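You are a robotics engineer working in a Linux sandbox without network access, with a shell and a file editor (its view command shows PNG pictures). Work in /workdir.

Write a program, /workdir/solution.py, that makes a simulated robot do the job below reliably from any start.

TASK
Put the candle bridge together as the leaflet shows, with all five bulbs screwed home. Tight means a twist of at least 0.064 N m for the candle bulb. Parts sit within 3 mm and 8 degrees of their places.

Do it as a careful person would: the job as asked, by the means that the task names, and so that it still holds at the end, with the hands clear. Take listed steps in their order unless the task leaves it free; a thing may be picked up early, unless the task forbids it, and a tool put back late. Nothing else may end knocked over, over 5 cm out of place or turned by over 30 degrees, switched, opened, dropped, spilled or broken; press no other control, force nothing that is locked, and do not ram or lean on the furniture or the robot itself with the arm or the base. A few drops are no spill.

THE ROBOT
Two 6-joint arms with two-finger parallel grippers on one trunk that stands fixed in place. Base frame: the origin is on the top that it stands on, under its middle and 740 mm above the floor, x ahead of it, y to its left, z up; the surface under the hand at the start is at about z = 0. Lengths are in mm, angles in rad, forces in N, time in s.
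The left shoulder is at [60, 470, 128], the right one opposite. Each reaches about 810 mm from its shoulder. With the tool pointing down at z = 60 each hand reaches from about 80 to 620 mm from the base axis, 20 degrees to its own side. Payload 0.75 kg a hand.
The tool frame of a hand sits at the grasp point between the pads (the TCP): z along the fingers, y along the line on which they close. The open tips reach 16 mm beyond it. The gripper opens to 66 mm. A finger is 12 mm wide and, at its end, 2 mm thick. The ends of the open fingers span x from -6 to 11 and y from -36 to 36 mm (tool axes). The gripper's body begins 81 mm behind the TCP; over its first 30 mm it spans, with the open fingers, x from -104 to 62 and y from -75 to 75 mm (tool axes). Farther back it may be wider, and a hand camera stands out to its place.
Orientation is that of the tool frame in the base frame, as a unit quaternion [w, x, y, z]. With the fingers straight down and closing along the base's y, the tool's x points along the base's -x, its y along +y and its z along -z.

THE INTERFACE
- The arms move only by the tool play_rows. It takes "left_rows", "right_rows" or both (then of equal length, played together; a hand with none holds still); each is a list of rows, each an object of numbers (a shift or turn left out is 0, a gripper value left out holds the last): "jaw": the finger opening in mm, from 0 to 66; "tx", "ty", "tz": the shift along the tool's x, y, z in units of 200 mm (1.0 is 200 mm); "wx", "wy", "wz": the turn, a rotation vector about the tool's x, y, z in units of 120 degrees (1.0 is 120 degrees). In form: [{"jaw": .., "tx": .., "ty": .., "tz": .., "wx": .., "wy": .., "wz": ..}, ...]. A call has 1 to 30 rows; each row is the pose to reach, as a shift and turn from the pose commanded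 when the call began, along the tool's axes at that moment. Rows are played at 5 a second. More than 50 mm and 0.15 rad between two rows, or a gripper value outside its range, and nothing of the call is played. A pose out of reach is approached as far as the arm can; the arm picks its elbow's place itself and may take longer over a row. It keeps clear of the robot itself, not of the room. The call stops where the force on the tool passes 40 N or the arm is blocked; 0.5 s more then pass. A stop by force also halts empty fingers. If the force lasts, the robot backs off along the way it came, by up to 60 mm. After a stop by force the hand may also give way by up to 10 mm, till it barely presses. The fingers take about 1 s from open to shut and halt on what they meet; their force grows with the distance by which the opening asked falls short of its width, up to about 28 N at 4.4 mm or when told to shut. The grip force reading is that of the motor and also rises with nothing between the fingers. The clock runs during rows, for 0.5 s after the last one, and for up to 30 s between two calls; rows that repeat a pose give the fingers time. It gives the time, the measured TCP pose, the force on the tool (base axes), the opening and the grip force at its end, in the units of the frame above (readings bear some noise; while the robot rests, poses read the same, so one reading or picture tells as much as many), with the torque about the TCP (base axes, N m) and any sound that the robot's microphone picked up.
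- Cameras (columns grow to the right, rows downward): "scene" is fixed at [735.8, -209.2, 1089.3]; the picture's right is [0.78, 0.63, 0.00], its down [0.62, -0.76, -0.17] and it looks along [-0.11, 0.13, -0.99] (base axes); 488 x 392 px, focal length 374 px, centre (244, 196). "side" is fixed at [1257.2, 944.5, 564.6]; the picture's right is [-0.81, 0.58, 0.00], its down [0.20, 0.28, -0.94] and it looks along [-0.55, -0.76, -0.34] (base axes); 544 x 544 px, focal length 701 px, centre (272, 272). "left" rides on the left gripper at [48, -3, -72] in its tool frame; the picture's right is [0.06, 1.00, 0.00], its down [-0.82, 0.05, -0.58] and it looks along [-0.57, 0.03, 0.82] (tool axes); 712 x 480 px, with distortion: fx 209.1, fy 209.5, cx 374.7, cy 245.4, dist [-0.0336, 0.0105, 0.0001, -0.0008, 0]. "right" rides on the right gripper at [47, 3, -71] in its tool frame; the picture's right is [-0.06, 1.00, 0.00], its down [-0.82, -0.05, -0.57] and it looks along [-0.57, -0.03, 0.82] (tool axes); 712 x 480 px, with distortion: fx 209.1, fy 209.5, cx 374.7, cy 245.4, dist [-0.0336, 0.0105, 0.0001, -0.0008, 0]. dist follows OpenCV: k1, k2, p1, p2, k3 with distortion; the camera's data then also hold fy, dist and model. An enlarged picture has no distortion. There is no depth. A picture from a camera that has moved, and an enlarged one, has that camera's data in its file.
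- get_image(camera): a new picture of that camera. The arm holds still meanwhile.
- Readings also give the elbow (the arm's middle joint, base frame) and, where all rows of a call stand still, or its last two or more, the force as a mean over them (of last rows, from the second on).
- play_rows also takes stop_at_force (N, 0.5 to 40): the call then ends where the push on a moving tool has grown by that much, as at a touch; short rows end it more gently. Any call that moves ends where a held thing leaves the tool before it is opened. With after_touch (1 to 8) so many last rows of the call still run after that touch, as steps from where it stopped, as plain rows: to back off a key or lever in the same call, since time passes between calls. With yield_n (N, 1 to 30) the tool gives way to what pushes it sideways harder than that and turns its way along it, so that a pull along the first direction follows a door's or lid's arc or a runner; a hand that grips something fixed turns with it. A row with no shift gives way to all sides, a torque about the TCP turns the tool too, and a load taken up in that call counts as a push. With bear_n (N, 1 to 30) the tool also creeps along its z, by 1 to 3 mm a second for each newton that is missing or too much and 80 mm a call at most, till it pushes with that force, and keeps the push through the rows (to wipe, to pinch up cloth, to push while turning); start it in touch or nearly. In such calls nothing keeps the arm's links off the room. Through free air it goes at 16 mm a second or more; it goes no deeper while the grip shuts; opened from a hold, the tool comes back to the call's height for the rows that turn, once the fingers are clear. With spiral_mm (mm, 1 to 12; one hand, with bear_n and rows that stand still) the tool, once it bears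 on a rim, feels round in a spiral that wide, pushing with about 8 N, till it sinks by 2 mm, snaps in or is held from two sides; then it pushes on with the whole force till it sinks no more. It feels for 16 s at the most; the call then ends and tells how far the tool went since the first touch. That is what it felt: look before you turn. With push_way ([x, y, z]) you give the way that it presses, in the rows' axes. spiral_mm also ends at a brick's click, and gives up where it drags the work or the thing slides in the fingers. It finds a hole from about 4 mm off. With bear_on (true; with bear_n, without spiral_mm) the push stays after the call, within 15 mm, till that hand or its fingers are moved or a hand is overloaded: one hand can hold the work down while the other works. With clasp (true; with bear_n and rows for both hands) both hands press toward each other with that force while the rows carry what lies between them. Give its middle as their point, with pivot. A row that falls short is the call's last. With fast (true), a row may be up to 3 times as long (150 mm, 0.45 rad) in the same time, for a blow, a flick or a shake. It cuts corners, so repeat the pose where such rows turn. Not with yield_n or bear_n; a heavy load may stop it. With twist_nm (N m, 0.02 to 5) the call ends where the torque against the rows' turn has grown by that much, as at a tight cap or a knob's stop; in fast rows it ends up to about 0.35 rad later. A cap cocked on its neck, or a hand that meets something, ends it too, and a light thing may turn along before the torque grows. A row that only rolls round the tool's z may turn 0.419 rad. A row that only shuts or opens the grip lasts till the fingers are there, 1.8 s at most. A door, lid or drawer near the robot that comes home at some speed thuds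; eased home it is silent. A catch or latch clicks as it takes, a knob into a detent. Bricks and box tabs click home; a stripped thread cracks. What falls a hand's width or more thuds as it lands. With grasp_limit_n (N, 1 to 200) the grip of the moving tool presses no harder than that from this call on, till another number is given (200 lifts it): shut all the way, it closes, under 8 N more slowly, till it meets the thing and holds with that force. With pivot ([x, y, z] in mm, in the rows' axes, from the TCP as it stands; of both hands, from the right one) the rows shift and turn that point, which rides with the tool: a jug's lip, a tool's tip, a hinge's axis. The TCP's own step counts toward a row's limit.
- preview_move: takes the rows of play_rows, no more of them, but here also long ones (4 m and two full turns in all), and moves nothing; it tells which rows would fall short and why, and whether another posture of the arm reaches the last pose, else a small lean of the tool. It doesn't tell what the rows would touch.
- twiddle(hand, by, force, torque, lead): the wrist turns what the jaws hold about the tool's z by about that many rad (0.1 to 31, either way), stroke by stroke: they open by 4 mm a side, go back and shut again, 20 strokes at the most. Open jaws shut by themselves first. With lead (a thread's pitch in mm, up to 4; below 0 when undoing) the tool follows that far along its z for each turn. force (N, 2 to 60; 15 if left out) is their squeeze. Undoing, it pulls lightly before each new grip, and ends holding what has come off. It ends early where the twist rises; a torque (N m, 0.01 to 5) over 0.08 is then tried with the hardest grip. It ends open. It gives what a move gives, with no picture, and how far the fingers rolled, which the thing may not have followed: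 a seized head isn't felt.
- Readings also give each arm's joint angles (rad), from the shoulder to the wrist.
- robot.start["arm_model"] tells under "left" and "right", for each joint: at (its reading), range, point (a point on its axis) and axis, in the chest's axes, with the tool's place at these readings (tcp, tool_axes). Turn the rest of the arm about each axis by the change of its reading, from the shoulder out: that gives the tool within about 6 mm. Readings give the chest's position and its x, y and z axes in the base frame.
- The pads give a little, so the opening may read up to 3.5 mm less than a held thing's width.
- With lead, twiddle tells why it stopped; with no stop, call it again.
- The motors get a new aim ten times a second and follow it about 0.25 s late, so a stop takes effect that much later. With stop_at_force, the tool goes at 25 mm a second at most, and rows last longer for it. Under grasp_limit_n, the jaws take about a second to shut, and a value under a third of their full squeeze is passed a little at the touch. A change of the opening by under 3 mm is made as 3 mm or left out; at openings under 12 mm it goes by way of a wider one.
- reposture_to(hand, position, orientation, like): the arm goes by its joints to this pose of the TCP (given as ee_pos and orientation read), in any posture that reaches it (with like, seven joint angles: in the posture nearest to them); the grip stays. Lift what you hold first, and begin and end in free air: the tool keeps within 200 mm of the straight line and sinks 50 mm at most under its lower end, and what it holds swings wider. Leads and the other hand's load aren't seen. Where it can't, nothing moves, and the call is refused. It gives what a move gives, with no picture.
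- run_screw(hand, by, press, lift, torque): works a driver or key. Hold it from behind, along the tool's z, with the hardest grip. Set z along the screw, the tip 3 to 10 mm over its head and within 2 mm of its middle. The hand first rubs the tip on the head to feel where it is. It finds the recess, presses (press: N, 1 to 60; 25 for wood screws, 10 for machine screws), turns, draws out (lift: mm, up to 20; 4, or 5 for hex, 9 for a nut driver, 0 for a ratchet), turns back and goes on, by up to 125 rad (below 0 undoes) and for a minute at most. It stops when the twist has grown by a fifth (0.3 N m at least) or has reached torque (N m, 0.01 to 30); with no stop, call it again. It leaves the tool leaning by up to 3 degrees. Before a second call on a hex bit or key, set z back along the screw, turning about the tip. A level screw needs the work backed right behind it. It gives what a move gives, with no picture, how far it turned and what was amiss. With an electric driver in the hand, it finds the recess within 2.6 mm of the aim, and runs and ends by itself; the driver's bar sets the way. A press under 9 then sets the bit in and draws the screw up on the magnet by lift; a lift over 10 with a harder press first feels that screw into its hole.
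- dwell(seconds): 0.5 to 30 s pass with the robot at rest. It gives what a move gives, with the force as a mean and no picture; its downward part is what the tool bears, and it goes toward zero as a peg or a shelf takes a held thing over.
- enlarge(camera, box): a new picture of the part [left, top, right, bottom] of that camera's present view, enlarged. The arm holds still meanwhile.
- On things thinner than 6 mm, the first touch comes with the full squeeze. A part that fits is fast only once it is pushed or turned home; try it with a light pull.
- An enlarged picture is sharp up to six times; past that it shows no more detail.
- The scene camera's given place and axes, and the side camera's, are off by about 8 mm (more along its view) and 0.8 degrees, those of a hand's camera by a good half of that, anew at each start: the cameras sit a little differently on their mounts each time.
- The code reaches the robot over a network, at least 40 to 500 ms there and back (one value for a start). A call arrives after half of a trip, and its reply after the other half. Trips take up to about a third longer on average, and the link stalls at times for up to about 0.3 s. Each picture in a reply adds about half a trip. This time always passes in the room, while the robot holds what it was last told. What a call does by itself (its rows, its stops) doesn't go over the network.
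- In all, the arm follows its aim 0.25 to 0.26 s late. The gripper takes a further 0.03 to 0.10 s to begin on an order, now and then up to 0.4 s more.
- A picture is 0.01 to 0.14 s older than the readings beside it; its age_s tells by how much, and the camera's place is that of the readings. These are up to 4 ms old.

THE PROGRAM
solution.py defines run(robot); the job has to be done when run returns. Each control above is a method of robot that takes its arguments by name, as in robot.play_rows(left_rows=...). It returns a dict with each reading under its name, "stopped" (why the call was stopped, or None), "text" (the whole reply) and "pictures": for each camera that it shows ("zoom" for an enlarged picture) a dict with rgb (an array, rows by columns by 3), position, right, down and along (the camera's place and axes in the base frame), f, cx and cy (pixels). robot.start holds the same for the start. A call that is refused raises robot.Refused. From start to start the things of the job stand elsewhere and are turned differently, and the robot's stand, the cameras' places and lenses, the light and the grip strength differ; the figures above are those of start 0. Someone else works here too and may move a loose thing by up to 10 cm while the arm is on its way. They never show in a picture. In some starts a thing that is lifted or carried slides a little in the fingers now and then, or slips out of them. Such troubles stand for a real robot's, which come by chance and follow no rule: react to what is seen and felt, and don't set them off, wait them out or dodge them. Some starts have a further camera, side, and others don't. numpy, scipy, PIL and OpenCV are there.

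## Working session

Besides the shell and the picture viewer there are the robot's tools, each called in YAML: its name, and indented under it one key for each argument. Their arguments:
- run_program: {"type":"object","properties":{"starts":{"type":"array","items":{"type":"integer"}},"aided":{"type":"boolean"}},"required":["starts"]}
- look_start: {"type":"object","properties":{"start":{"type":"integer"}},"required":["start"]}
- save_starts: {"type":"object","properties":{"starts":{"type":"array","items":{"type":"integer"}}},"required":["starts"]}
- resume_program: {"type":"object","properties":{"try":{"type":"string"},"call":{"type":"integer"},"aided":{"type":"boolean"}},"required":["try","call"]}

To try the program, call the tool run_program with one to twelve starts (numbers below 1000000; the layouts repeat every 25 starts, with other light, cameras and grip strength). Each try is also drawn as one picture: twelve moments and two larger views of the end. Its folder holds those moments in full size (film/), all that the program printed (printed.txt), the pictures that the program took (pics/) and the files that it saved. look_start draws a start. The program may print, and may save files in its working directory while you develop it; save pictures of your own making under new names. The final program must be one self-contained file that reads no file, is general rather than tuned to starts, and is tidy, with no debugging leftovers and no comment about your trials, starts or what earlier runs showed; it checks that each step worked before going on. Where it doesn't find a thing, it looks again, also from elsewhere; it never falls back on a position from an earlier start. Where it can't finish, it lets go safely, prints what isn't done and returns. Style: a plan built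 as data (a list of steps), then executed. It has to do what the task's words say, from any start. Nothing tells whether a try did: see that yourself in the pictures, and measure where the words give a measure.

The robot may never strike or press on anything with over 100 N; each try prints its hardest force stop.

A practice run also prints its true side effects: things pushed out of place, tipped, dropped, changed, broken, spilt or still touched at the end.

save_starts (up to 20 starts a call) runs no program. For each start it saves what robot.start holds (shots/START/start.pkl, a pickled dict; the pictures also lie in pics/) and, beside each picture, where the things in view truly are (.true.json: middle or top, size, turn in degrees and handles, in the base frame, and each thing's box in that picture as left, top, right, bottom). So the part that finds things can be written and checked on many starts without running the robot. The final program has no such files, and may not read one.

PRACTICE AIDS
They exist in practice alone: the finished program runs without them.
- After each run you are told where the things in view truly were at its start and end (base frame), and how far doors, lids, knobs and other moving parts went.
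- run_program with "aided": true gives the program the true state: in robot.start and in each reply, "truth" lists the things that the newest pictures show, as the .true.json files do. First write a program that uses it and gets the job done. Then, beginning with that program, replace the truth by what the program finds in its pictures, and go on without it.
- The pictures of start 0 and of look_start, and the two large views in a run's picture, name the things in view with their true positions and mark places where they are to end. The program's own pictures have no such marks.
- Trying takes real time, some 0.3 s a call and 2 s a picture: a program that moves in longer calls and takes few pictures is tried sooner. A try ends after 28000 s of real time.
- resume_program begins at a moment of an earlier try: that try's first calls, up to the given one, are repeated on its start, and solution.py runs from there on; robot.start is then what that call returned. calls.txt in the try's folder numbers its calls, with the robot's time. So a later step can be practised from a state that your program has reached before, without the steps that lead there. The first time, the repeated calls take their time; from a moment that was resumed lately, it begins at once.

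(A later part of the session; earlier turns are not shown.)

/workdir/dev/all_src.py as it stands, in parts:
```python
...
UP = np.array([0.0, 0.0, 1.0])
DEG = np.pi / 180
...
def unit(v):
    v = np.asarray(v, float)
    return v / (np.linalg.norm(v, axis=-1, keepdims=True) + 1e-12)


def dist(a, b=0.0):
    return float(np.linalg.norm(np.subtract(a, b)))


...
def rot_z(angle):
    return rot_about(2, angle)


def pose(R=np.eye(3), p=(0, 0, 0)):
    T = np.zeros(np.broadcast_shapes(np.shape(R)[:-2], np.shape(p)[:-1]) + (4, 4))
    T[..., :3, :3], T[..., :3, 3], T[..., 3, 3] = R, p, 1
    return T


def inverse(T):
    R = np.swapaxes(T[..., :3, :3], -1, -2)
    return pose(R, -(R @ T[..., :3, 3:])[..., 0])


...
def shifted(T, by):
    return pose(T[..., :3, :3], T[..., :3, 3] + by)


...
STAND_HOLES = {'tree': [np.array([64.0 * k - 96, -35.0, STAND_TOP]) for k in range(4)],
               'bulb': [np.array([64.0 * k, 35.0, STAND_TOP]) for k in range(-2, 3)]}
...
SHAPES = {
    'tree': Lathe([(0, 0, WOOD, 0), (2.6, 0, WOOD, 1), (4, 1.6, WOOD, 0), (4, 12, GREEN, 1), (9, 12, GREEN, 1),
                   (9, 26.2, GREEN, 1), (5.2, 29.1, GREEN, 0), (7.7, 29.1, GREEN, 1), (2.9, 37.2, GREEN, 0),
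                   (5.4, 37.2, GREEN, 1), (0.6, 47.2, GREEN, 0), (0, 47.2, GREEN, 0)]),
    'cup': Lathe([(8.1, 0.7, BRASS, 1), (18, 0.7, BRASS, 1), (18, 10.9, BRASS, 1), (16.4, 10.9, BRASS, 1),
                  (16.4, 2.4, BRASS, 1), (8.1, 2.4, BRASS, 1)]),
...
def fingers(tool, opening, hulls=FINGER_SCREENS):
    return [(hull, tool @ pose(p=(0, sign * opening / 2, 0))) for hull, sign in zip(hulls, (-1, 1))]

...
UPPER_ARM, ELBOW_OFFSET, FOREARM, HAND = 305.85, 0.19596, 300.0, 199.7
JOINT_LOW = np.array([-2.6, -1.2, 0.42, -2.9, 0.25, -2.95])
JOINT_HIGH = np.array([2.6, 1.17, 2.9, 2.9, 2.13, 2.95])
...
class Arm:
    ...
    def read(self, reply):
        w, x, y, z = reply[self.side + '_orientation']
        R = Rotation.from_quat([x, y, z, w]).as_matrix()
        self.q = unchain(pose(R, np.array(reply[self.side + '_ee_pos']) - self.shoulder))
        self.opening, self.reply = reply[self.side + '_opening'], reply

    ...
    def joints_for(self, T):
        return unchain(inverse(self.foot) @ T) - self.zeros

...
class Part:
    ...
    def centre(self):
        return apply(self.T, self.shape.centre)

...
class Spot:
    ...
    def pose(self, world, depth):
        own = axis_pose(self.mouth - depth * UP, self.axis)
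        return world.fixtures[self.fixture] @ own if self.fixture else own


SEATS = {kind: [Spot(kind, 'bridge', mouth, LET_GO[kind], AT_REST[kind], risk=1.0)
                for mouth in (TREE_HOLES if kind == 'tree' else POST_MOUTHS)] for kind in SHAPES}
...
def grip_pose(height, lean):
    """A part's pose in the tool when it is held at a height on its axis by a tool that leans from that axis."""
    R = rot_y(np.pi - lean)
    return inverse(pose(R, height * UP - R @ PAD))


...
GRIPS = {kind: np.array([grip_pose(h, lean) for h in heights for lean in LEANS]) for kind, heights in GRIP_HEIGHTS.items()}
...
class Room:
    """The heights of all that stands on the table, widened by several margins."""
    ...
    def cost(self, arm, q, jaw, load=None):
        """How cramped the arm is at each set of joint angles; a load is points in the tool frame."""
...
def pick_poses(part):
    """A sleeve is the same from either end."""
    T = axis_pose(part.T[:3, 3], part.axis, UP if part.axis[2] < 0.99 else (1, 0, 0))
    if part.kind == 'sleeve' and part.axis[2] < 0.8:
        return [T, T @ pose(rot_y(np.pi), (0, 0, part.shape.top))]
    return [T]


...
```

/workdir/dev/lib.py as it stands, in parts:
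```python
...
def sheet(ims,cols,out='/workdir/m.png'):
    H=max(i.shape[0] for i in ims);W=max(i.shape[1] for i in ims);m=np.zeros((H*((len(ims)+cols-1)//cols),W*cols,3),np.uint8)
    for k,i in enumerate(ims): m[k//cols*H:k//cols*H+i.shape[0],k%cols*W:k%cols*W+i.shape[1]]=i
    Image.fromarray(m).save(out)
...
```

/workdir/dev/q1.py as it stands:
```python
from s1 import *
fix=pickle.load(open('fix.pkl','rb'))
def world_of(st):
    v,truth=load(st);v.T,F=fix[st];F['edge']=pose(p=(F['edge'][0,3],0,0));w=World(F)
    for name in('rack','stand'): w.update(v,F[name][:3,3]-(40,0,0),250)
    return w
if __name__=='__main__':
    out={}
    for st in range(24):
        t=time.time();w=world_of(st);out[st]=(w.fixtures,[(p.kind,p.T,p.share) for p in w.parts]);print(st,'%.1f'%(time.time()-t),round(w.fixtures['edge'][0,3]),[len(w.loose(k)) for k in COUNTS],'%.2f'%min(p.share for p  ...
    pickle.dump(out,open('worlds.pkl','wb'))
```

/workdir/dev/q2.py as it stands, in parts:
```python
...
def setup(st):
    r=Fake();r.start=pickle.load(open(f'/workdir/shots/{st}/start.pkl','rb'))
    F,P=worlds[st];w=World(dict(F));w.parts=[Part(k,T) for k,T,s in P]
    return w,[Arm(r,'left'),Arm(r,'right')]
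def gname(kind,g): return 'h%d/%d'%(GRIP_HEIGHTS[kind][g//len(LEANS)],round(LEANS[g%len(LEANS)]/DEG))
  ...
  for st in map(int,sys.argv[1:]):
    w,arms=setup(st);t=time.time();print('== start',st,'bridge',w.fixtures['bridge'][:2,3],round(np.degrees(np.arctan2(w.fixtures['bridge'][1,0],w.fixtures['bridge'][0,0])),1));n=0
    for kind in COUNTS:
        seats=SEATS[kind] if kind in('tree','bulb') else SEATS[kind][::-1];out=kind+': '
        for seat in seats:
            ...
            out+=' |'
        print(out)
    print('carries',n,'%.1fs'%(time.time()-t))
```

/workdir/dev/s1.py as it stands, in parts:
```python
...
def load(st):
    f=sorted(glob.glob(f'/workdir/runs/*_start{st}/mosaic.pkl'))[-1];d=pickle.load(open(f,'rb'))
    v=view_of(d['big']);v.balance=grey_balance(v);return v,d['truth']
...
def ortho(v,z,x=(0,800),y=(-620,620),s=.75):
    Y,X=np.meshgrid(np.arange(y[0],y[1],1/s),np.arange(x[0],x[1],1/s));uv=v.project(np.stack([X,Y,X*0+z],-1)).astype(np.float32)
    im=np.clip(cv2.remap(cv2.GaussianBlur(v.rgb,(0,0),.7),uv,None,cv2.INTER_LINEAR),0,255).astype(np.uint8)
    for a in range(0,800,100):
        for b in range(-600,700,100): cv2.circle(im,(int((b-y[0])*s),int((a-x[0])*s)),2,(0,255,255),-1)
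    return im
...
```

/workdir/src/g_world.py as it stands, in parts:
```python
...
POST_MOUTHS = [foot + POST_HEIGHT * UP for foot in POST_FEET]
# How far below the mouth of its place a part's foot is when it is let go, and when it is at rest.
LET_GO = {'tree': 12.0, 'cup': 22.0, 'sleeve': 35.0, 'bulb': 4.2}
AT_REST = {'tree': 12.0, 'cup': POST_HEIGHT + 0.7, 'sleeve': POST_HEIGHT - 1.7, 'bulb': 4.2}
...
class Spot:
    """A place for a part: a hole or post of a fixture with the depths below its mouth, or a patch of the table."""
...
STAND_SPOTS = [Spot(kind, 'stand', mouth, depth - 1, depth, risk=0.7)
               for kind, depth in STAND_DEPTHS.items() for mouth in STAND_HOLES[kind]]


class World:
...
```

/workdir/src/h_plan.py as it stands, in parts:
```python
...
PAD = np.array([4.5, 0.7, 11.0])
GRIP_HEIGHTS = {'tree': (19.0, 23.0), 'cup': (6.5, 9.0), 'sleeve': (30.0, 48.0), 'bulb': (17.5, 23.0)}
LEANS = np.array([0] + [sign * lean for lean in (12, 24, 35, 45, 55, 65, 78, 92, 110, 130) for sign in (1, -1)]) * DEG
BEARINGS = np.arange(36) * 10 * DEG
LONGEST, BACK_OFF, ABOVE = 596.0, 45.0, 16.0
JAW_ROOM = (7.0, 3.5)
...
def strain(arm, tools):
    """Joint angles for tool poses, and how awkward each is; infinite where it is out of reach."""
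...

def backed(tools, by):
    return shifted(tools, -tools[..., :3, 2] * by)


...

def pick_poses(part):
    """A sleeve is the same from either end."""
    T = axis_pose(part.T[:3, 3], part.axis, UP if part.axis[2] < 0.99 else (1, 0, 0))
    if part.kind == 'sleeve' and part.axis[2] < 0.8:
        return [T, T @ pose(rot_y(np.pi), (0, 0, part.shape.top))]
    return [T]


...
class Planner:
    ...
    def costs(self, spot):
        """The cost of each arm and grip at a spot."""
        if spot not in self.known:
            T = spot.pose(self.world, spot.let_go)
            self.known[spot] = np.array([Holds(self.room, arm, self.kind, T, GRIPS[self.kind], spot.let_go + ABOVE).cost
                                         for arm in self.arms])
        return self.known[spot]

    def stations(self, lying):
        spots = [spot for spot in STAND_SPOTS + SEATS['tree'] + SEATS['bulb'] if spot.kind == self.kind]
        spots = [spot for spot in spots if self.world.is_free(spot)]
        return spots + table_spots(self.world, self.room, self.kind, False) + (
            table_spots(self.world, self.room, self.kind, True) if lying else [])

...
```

View /workdir/m.png

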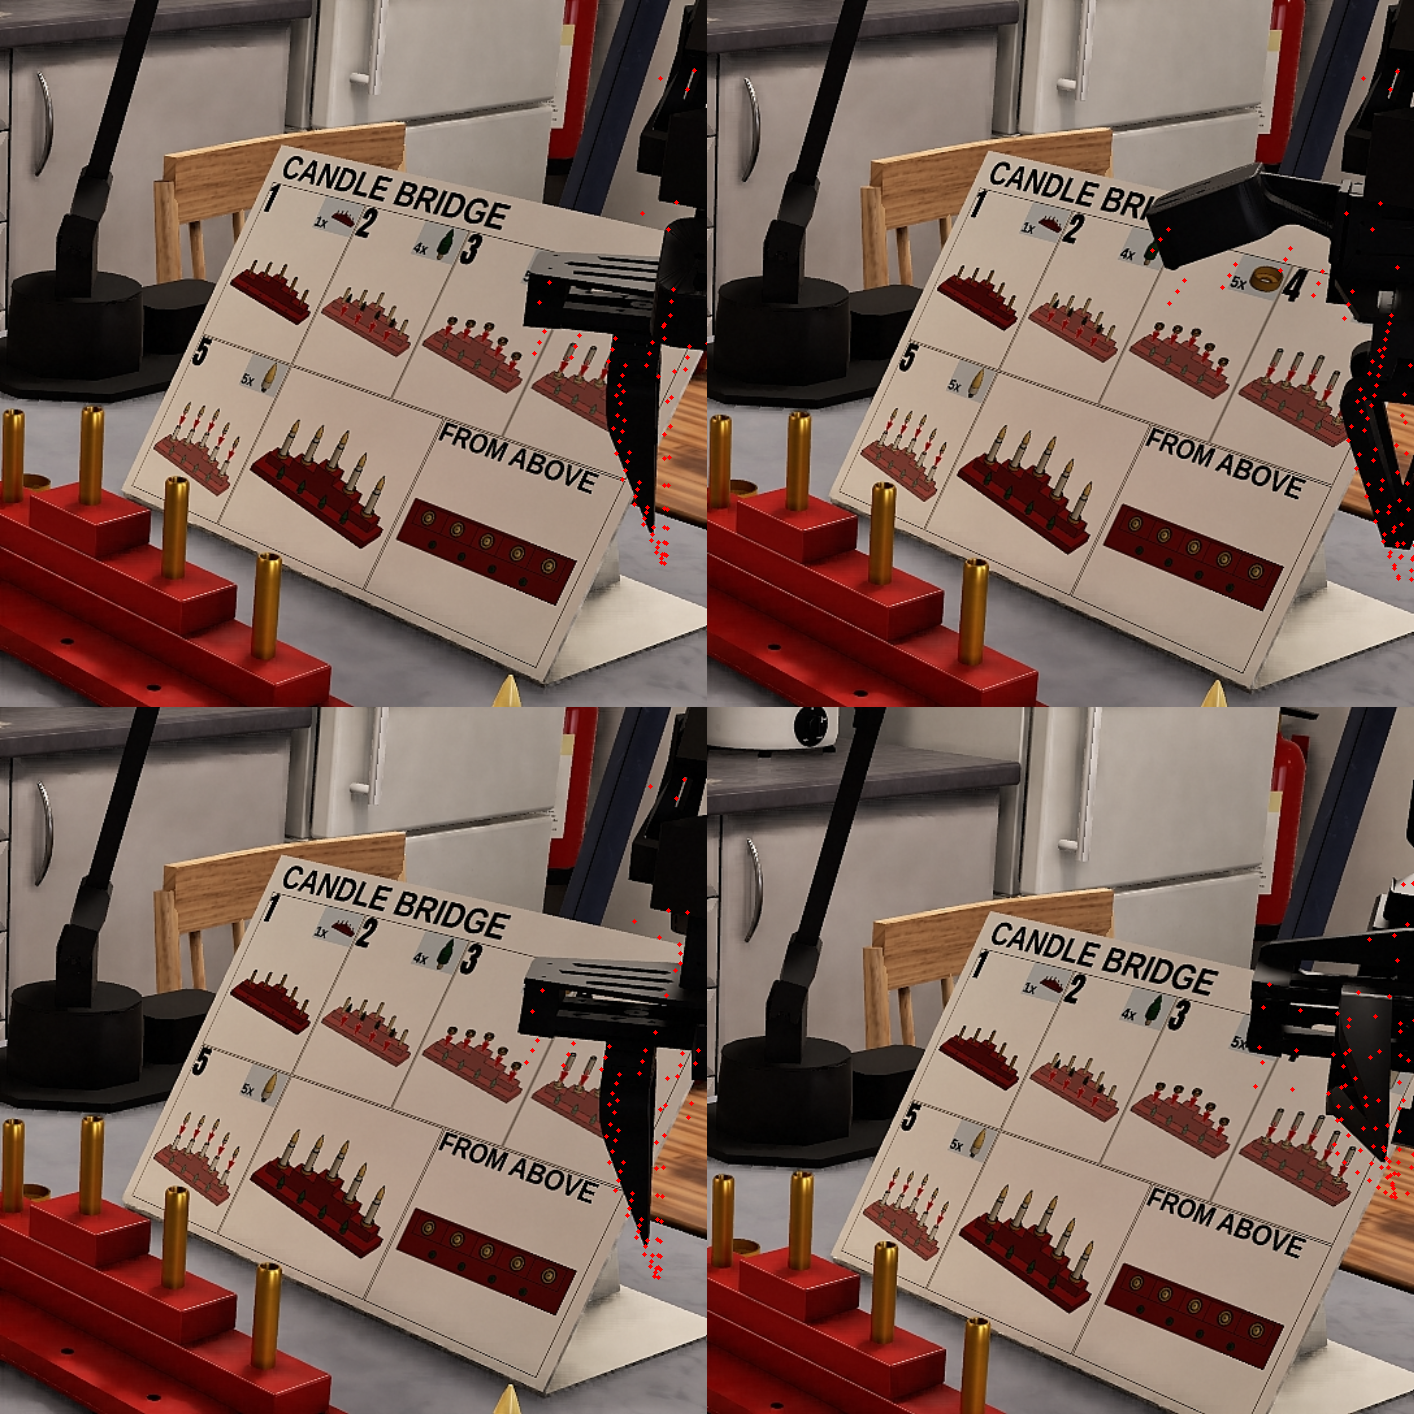

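```bash
cd /workdir/dev; cat > q4.py <<'E'
from q2 import *
leans=np.array([0]+[s*l for l in (6,12,18,24,30,35,40,45,50,55,60,65,72,78,85,92) for s in(1,-1)])*DEG
be=np.arange(120)*3*DEG
def margin(room,arm,q,jaw):
    return room.cost(arm,q,jaw)
for h,letgo,above in((23,12,16),(23,12,7),(25,8,7),(26,6,6)):
  print(h,letgo,above)
  for st in (2,4,7,23,16,1,17,18):
    w,arms=setup(st);w.parts=[];room=Room(w);out=''
    for k in(1,2):
        T=SEATS['tree'][k].pose(w,letgo);G=np.array([grip_pose(h,l) for l in leans])
        tools=(T@pose(rot_z(be)))[None]@inverse(G)[:,None]
        for arm in arms:
            L=np.linalg.norm(tools[...,:3,3]+(letgo+above)*UP-tools[...,:3,2]*HAND-arm.foot[:3,3],axis=-1)
            q=arm.joints_for(tools);ok=(L<605)&((q>JOINT_LOW+.0)&(q<JOINT_HIGH-.06)).all(-1);kk=np.nonzero(ok)
            if not ok.any(): out+=' | %d%s ---'%(k,arm.side[0])+' '*22;continue
            c=room.cost(arm,q[kk],25);s=''
            for lim in(.5,1.3):
                Lk=np.where(c<lim,L[kk],999);j=Lk.argmin();s+=' %3d(%3d,%3d)'%(Lk[j],leans[kk[0][j]]/DEG,be[kk[1][j]]/DEG) if Lk[j]<999 else ' '*13
            out+=' | %d%s'%(k,arm.side[0])+s
    print('%2d'%st,out)
E
python3 q4.py
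```

```text
23 12 16
 2  | 1l                           | 1r 536( 65,111) 523( 50,105) | 2l                           | 2r 590(-45,297) 583( 50,114)
 4  | 1l                           | 1r 500( 65,111) 488( 50,105) | 2l 586( 55,248) 579( 65,248) | 2r 558(-45,297) 550( 50,114)
 7  | 1l                           | 1r 526( 65,111) 511( 50,105) | 2l                           | 2r 582(-45,300) 567(-45,294)
23  | 1l                           | 1r 520( 65,111) 506( 50,105) | 2l                           | 2r 572(-45,297) 564(-45,294)
16  | 1l                           | 1r              589( 50,105) | 2l 559( 59,248) 556(-45, 75) | 2r                          
 1  | 1l                           | 1r 541( 65,111) 531( 65,108) | 2l 579( 59,248) 571(-45, 75) | 2r                          
17  | 1l              595( 50,246) | 1r 585( 59,111) 573( 50,105) | 2l 527( 65,248) 526(-45, 75) | 2r                          
18  | 1l                           | 1r 569( 65,111) 558( 50,105) | 2l 544( 59,248) 541(-45, 75) | 2r                          
23 12 7
 2  | 1l                           | 1r 535( 65,111) 521( 50,105) | 2l                           | 2r 589(-45,297) 581(-45,294)
 4  | 1l                           | 1r 499( 65,111) 487( 50,105) | 2l 585( 55,248) 578( 65,248) | 2r 557(-45,297) 549( 50,114)
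 7  | 1l                           | 1r 525( 59,111) 510( 50,105) | 2l                           | 2r 581(-45,300) 565(-45,294)
23  | 1l                           | 1r 519( 65,111) 504( 50,105) | 2l                           | 2r 570(-45,297) 563(-45,294)
16  | 1l                           | 1r              588( 50,105) | 2l 558( 59,248) 555(-45, 75) | 2r                          
 1  | 1l                           | 1r 540( 65,111) 531( 65,108) | 2l 578( 59,248) 570(-45, 75) | 2r                          
17  | 1l              594( 50,246) | 1r 584( 59,111) 572( 50,105) | 2l 527( 65,248) 524(-45, 75) | 2r                          
18  | 1l                           | 1r 569( 65,111) 557( 50,105) | 2l 544( 59,248) 540(-45, 75) | 2r                          
25 8 7
 2  | 1l                           | 1r 533( 45,108) 518( 45,102) | 2l              598(-45, 75) | 2r 579( 55,114) 571( 55,111)
 4  | 1l                           | 1r 491( 45,105) 483( 45,102) | 2l 581( 59,248) 576( 72,248) | 2r 547(-50,294) 538( 55,111)
 7  | 1l                           | 1r 520( 45,108) 505( 45,102) | 2l                           | 2r 564( 55,114) 555( 55,111)
23  | 1l                           | 1r 515( 45,108) 500( 45,102) | 2l                           | 2r 561( 55,114) 552(-50,291)
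16  | 1l                           | 1r              585( 45,102) | 2l 559( 59,248) 553(-55, 72) | 2r                          
 1  | 1l                           | 1r 538( 45,105) 519( 55,102) | 2l 578( 59,248) 570(-45, 75) | 2r              584( 55,108)
17  | 1l 590( 55,246) 586(-50, 69) | 1r 583( 65,111) 569( 45,102) | 2l 527( 65,248) 523(-55, 72) | 2r                          
18  | 1l                           | 1r 569( 45,108) 554( 45,102) | 2l 544( 59,248) 538(-55, 72) | 2r                          
26 6 6
 2  | 1l                           | 1r 525( 45,105) 514( 50,102) | 2l              591(-45, 78) | 2r 579( 55,114) 571( 55,111)
 4  | 1l                           | 1r 491( 45,105) 475( 55,102) | 2l 581( 59,248) 575( 50,255) | 2r 547(-50,294) 538( 55,111)
 7  | 1l                           | 1r 513( 45,105) 499( 55,102) | 2l                           | 2r 564( 55,114) 550( 50,108)
23  | 1l                           | 1r 508( 45,105) 496( 50,102) | 2l              594(-45, 78) | 2r 561( 55,114) 552(-50,291)
16  | 1l                           | 1r 592( 45,105) 581( 50,102) | 2l 559( 59,248) 550( 50,255) | 2r                          
 1  | 1l                           | 1r 538( 45,105) 519( 55,102) | 2l 578( 59,248) 567( 50,255) | 2r              584( 55,108)
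17  | 1l 590( 55,246) 586(-50, 69) | 1r 576( 45,105) 564( 50,102) | 2l 527( 65,248) 520( 50,255) | 2r                          
18  | 1l                           | 1r 561( 45,105) 549( 50,102) | 2l 544( 59,248) 535( 50,255) | 2r                          
```

```bash
cd /workdir; python3 - <<'E'
import re
s=open('src/h_plan.py').read()
s=s.replace("BEARINGS = np.arange(36) * 10 * DEG\nLONGEST, BACK_OFF, ABOVE = 596.0, 45.0, 16.0","BEARINGS = np.arange(90) * 4 * DEG\nLONGEST, ABOVE = 598.0, 14.0")
s=s.replace("'tree': (19.0, 23.0)","'tree': (20.0, 24.5)")
a=s.index('def backed(');b=s.index('def pick_poses')
s=s[:a]+'''def raised(tools, by):
    """Tool poses moved as nearly upwards as they can be with a thing staying between the open fingers."""
    across = tools[..., :3, 1]
    return shifted(tools, by * unit(UP - across * across[..., 2:]))


class Holds:
    """For a part's pose, each grip's best tool pose about the part's axis, with its cost and its jaw opening."""

    def __init__(self, room, arm, kind, T, grips, lift):
        tools = (T @ pose(rot_z(BEARINGS)))[None] @ inverse(grips)[:, None]
        q, cost = strain(arm, tools)
        k = np.nonzero(cost < np.inf)
        above, there = strain(arm, raised(tools[k], lift))
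        cost[k] = np.where(np.abs(above - q[k]).max(1, initial=0) < 0.8, np.maximum(cost[k], there), np.inf)
        cramped, jaws = np.full(cost.shape, np.inf), np.zeros(cost.shape)
        for spare, risk in zip(JAW_ROOM, (0.0, 0.5)):
            jaw, tight = 2 * (SHAPES[kind].r + spare), np.where((cost < np.inf) & (cramped > risk), risk, np.inf)
            tight[tight < np.inf] += room.cost(arm, q[tight < np.inf], jaw)
            slanted = (tight < np.inf) & (np.abs(tools[..., 2, 1]) > 0.1)
            tight[slanted] = np.maximum(tight[slanted], room.cost(arm, arm.joints_for(raised(tools[slanted], 15)), jaw))
            jaws, cramped = np.where(tight < cramped, jaw, jaws), np.minimum(cramped, tight)
        cost = cost + cramped + 0.06 * sum(np.minimum(np.roll(cramped, by, 1), 2) for by in (-2, -1, 1, 2))
        best = np.arange(len(grips)), cost.argmin(1)
        self.cost, self.tools, self.jaws = cost[best], tools[best], jaws[best]


'''+s[b:]
s=s.replace("STAND_SPOTS + SEATS['tree'] + SEATS['bulb'] if","STAND_SPOTS + SOCKET_SPOTS + SEATS['bulb'] if")
open('src/h_plan.py','w').write(s)
s=open('src/g_world.py').read()
s=s.replace("LET_GO = {'tree': 12.0,","LET_GO = {'tree': 9.0,")
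s=s.replace("for mouth in STAND_HOLES[kind]]\n","for mouth in STAND_HOLES[kind]]\nSOCKET_SPOTS = [Spot('tree', 'bridge', mouth, 9.0, 11.0, risk=0.7) for mouth in POST_MOUTHS[1:4]]\n")
open('src/g_world.py','w').write(s)
s=open('dev/q2.py').read()
s=s.replace("seats=SEATS[kind] if kind in('tree','bulb') else SEATS[kind][::-1]","seats=sorted(SEATS[kind],key=lambda s:abs(s.pose(w,0)[1,3])) if kind=='tree' else SEATS[kind] if kind=='bulb' else SEATS[kind][::-1]")
s=s.replace("print(out)","print(out) if len(sys.argv)<6 or 'NONE' in out or max(costs)>11 else 0").replace("out=kind+': '","out=kind+': ';costs=[0]").replace("n+=1;","n+=1;costs.append(m.cost);")
s=s.replace("print('== start',st,'bridge',w.fixtures['bridge'][:2,3],round(np.degrees(np.arctan2(w.fixtures['bridge'][1,0],w.fixtures['bridge'][0,0])),1));","").replace("print('carries',n,","print('== start',st,'carries',n,")
open('dev/q2.py','w').write(s)
E
cd dev; (python3 q2.py 0 1 2 3 4 5 6 7 8 9 10 11 > a.txt &  python3 q2.py 12 13 14 15 16 17 18 19 20 21 22 23 > b.txt; wait); cat a.txt b.txt | cut -c1-420
```

```text
bulb:  l0:h23/65>S0(4.5) | l0:h23/45>S1(2.8) | l0:h23/35>S2(2.7) | l0:h23/12>S3(3.1) | l90:h17/-92>table[316  30](11.7) l90:h17/-78>S4(3.6) |
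== start 0 carries 23 12.6s
== start 1 carries 22 10.5s
== start 2 carries 22 10.3s
== start 3 carries 21 8.1s
bulb:  l0:h17/24>bridge[-20  82](5.2) r0:h17/24>S0(2.1) | l0:h23/55>S1(3.9) | l1:h17/45>S2(2.7) | l0:h23/24>S3(2.5) | NONE[(array([628., 111.,   9.]), 90)] |
== start 4 carries 21 8.5s
== start 5 carries 23 9.1s
== start 6 carries 23 9.2s
== start 7 carries 23 8.4s
== start 8 carries 24 9.4s
== start 9 carries 23 8.4s
== start 10 carries 22 9.1s
== start 11 carries 22 9.3s
bulb:  l0:h23/24>bridge[-20  82](5.9) r0:h17/45>S0(2.4) | l0:h23/45>S1(4.1) | l90:h17/-78>S2(3.1) | l90:h17/130>table[414 495](9.8) l90:h17/65>S3(2.8) | NONE[(array([399., 204.,  12.]), 96)] |
== start 12 carries 24 10.9s
bulb:  l0:h23/12>bridge[-20  82](5.8) r0:h17/45>S0(2.4) | l90:h17/55>S1(2.9) | l0:h23/35>S2(2.7) | l0:h23/12>S3(2.5) | l90:h17/110>table[359  54](12.6) r90:h23/-65>S4(5.7) |
== start 13 carries 23 8.8s
== start 14 carries 23 10.5s
== start 15 carries 22 8.2s
bulb:  l0:h23/24>bridge[-20  82](5.9) r0:h17/45>S0(2.4) | l0:h23/45>S1(4.2) | l0:h23/35>S2(2.8) | l90:h17/-78>S3(3.0) | NONE[(array([484., 236.,   9.]), 90)] |
== start 16 carries 21 8.2s
bulb:  l0:h17/24>bridge[-20   0](5.4) r0:h17/35>S0(2.2) | l0:h23/45>S1(2.8) | l0:h23/24>S2(2.6) | l90:h17/-65>S3(2.8) | NONE[(array([617., 177.,   9.]), 90)] |
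== start 17 carries 22 9.7s
== start 18 carries 22 7.9s
== start 19 carries 23 9.3s
== start 20 carries 22 8.2s
tree:  l0:h20/45>S2(3.8) | l0:h20/24>bridge[-20  82](6.1) r0:h20/55>S1(3.3) | l0:h24/24>S3(2.4) | NONE[(array([520., 217.,   9.]), 90)] |
== start 21 carries 21 8.7s
== start 22 carries 21 8.4s
bulb:  l0:h23/12>bridge[-20 165](5.6) r0:h17/35>S0(2.2) | l0:h23/65>S1(5.3) | l0:h23/55>S2(3.0) | l90:h17/-78>S3(3.1) | NONE[(array([716., 262.,   9.]), 90)] |
== start 23 carries 21 8.6s
```

```bash
cd /workdir/dev; cat > q5.py <<'E'
from q2 import *
import q1
ims=[]
for st,c in ((4,(628,111)),(12,(399,204)),(16,(484,236)),(17,(617,177)),(21,(520,217)),(23,(716,262))):
    w,arms=setup(st);p=min(w.parts,key=lambda p:dist(p.centre[:2],c));room=Room(w,[x for x in w.parts if x is p or x.kind!=p.kind or True])
    print(st,p.kind,p.centre,p.axis)
    for a in arms:
        H=Holds(room,a,p.kind,pick_poses(p)[0],GRIPS[p.kind],25.);print('  ',a.side,[(gname(p.kind,g),round(H.cost[g],1)) for g in np.argsort(H.cost)[:6] if H.cost[g]<99])
    v,_=q1.load(st);v.T=q1.fix[st][0];im=q1.ortho(v,10,(c[0]-110,c[0]+110),(c[1]-110,c[1]+110),2.);ims.append(im)
sheet(ims,3)
E
python3 q5.py
```

```text
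4 bulb [627.58 111.49   9.2 ] [-0.08 -1.    0.  ]
   left []
   right []
12 bulb [399.12 204.16  12.28] [-0.08 -0.99 -0.11]
   left []
   right []
16 bulb [484.24 236.42   9.2 ] [-0.95 -0.3   0.  ]
   left []
   right []
17 bulb [616.74 176.91   9.2 ] [ 0.59 -0.81  0.  ]
   left [('h17/110', np.float64(0.3)), ('h17/-110', np.float64(0.4)), ('h23/110', np.float64(0.4)), ('h23/-110', np.float64(0.4)), ('h23/130', np.float64(0.5)), ('h17/130', np.float64(0.5))]
   right []
21 tree [520.3  217.38   9.  ] [ 0.32 -0.95  0.  ]
   left []
   right []
23 bulb [715.6  261.58   9.2 ] [ 1.   -0.03  0.  ]
   left []
   right []
```

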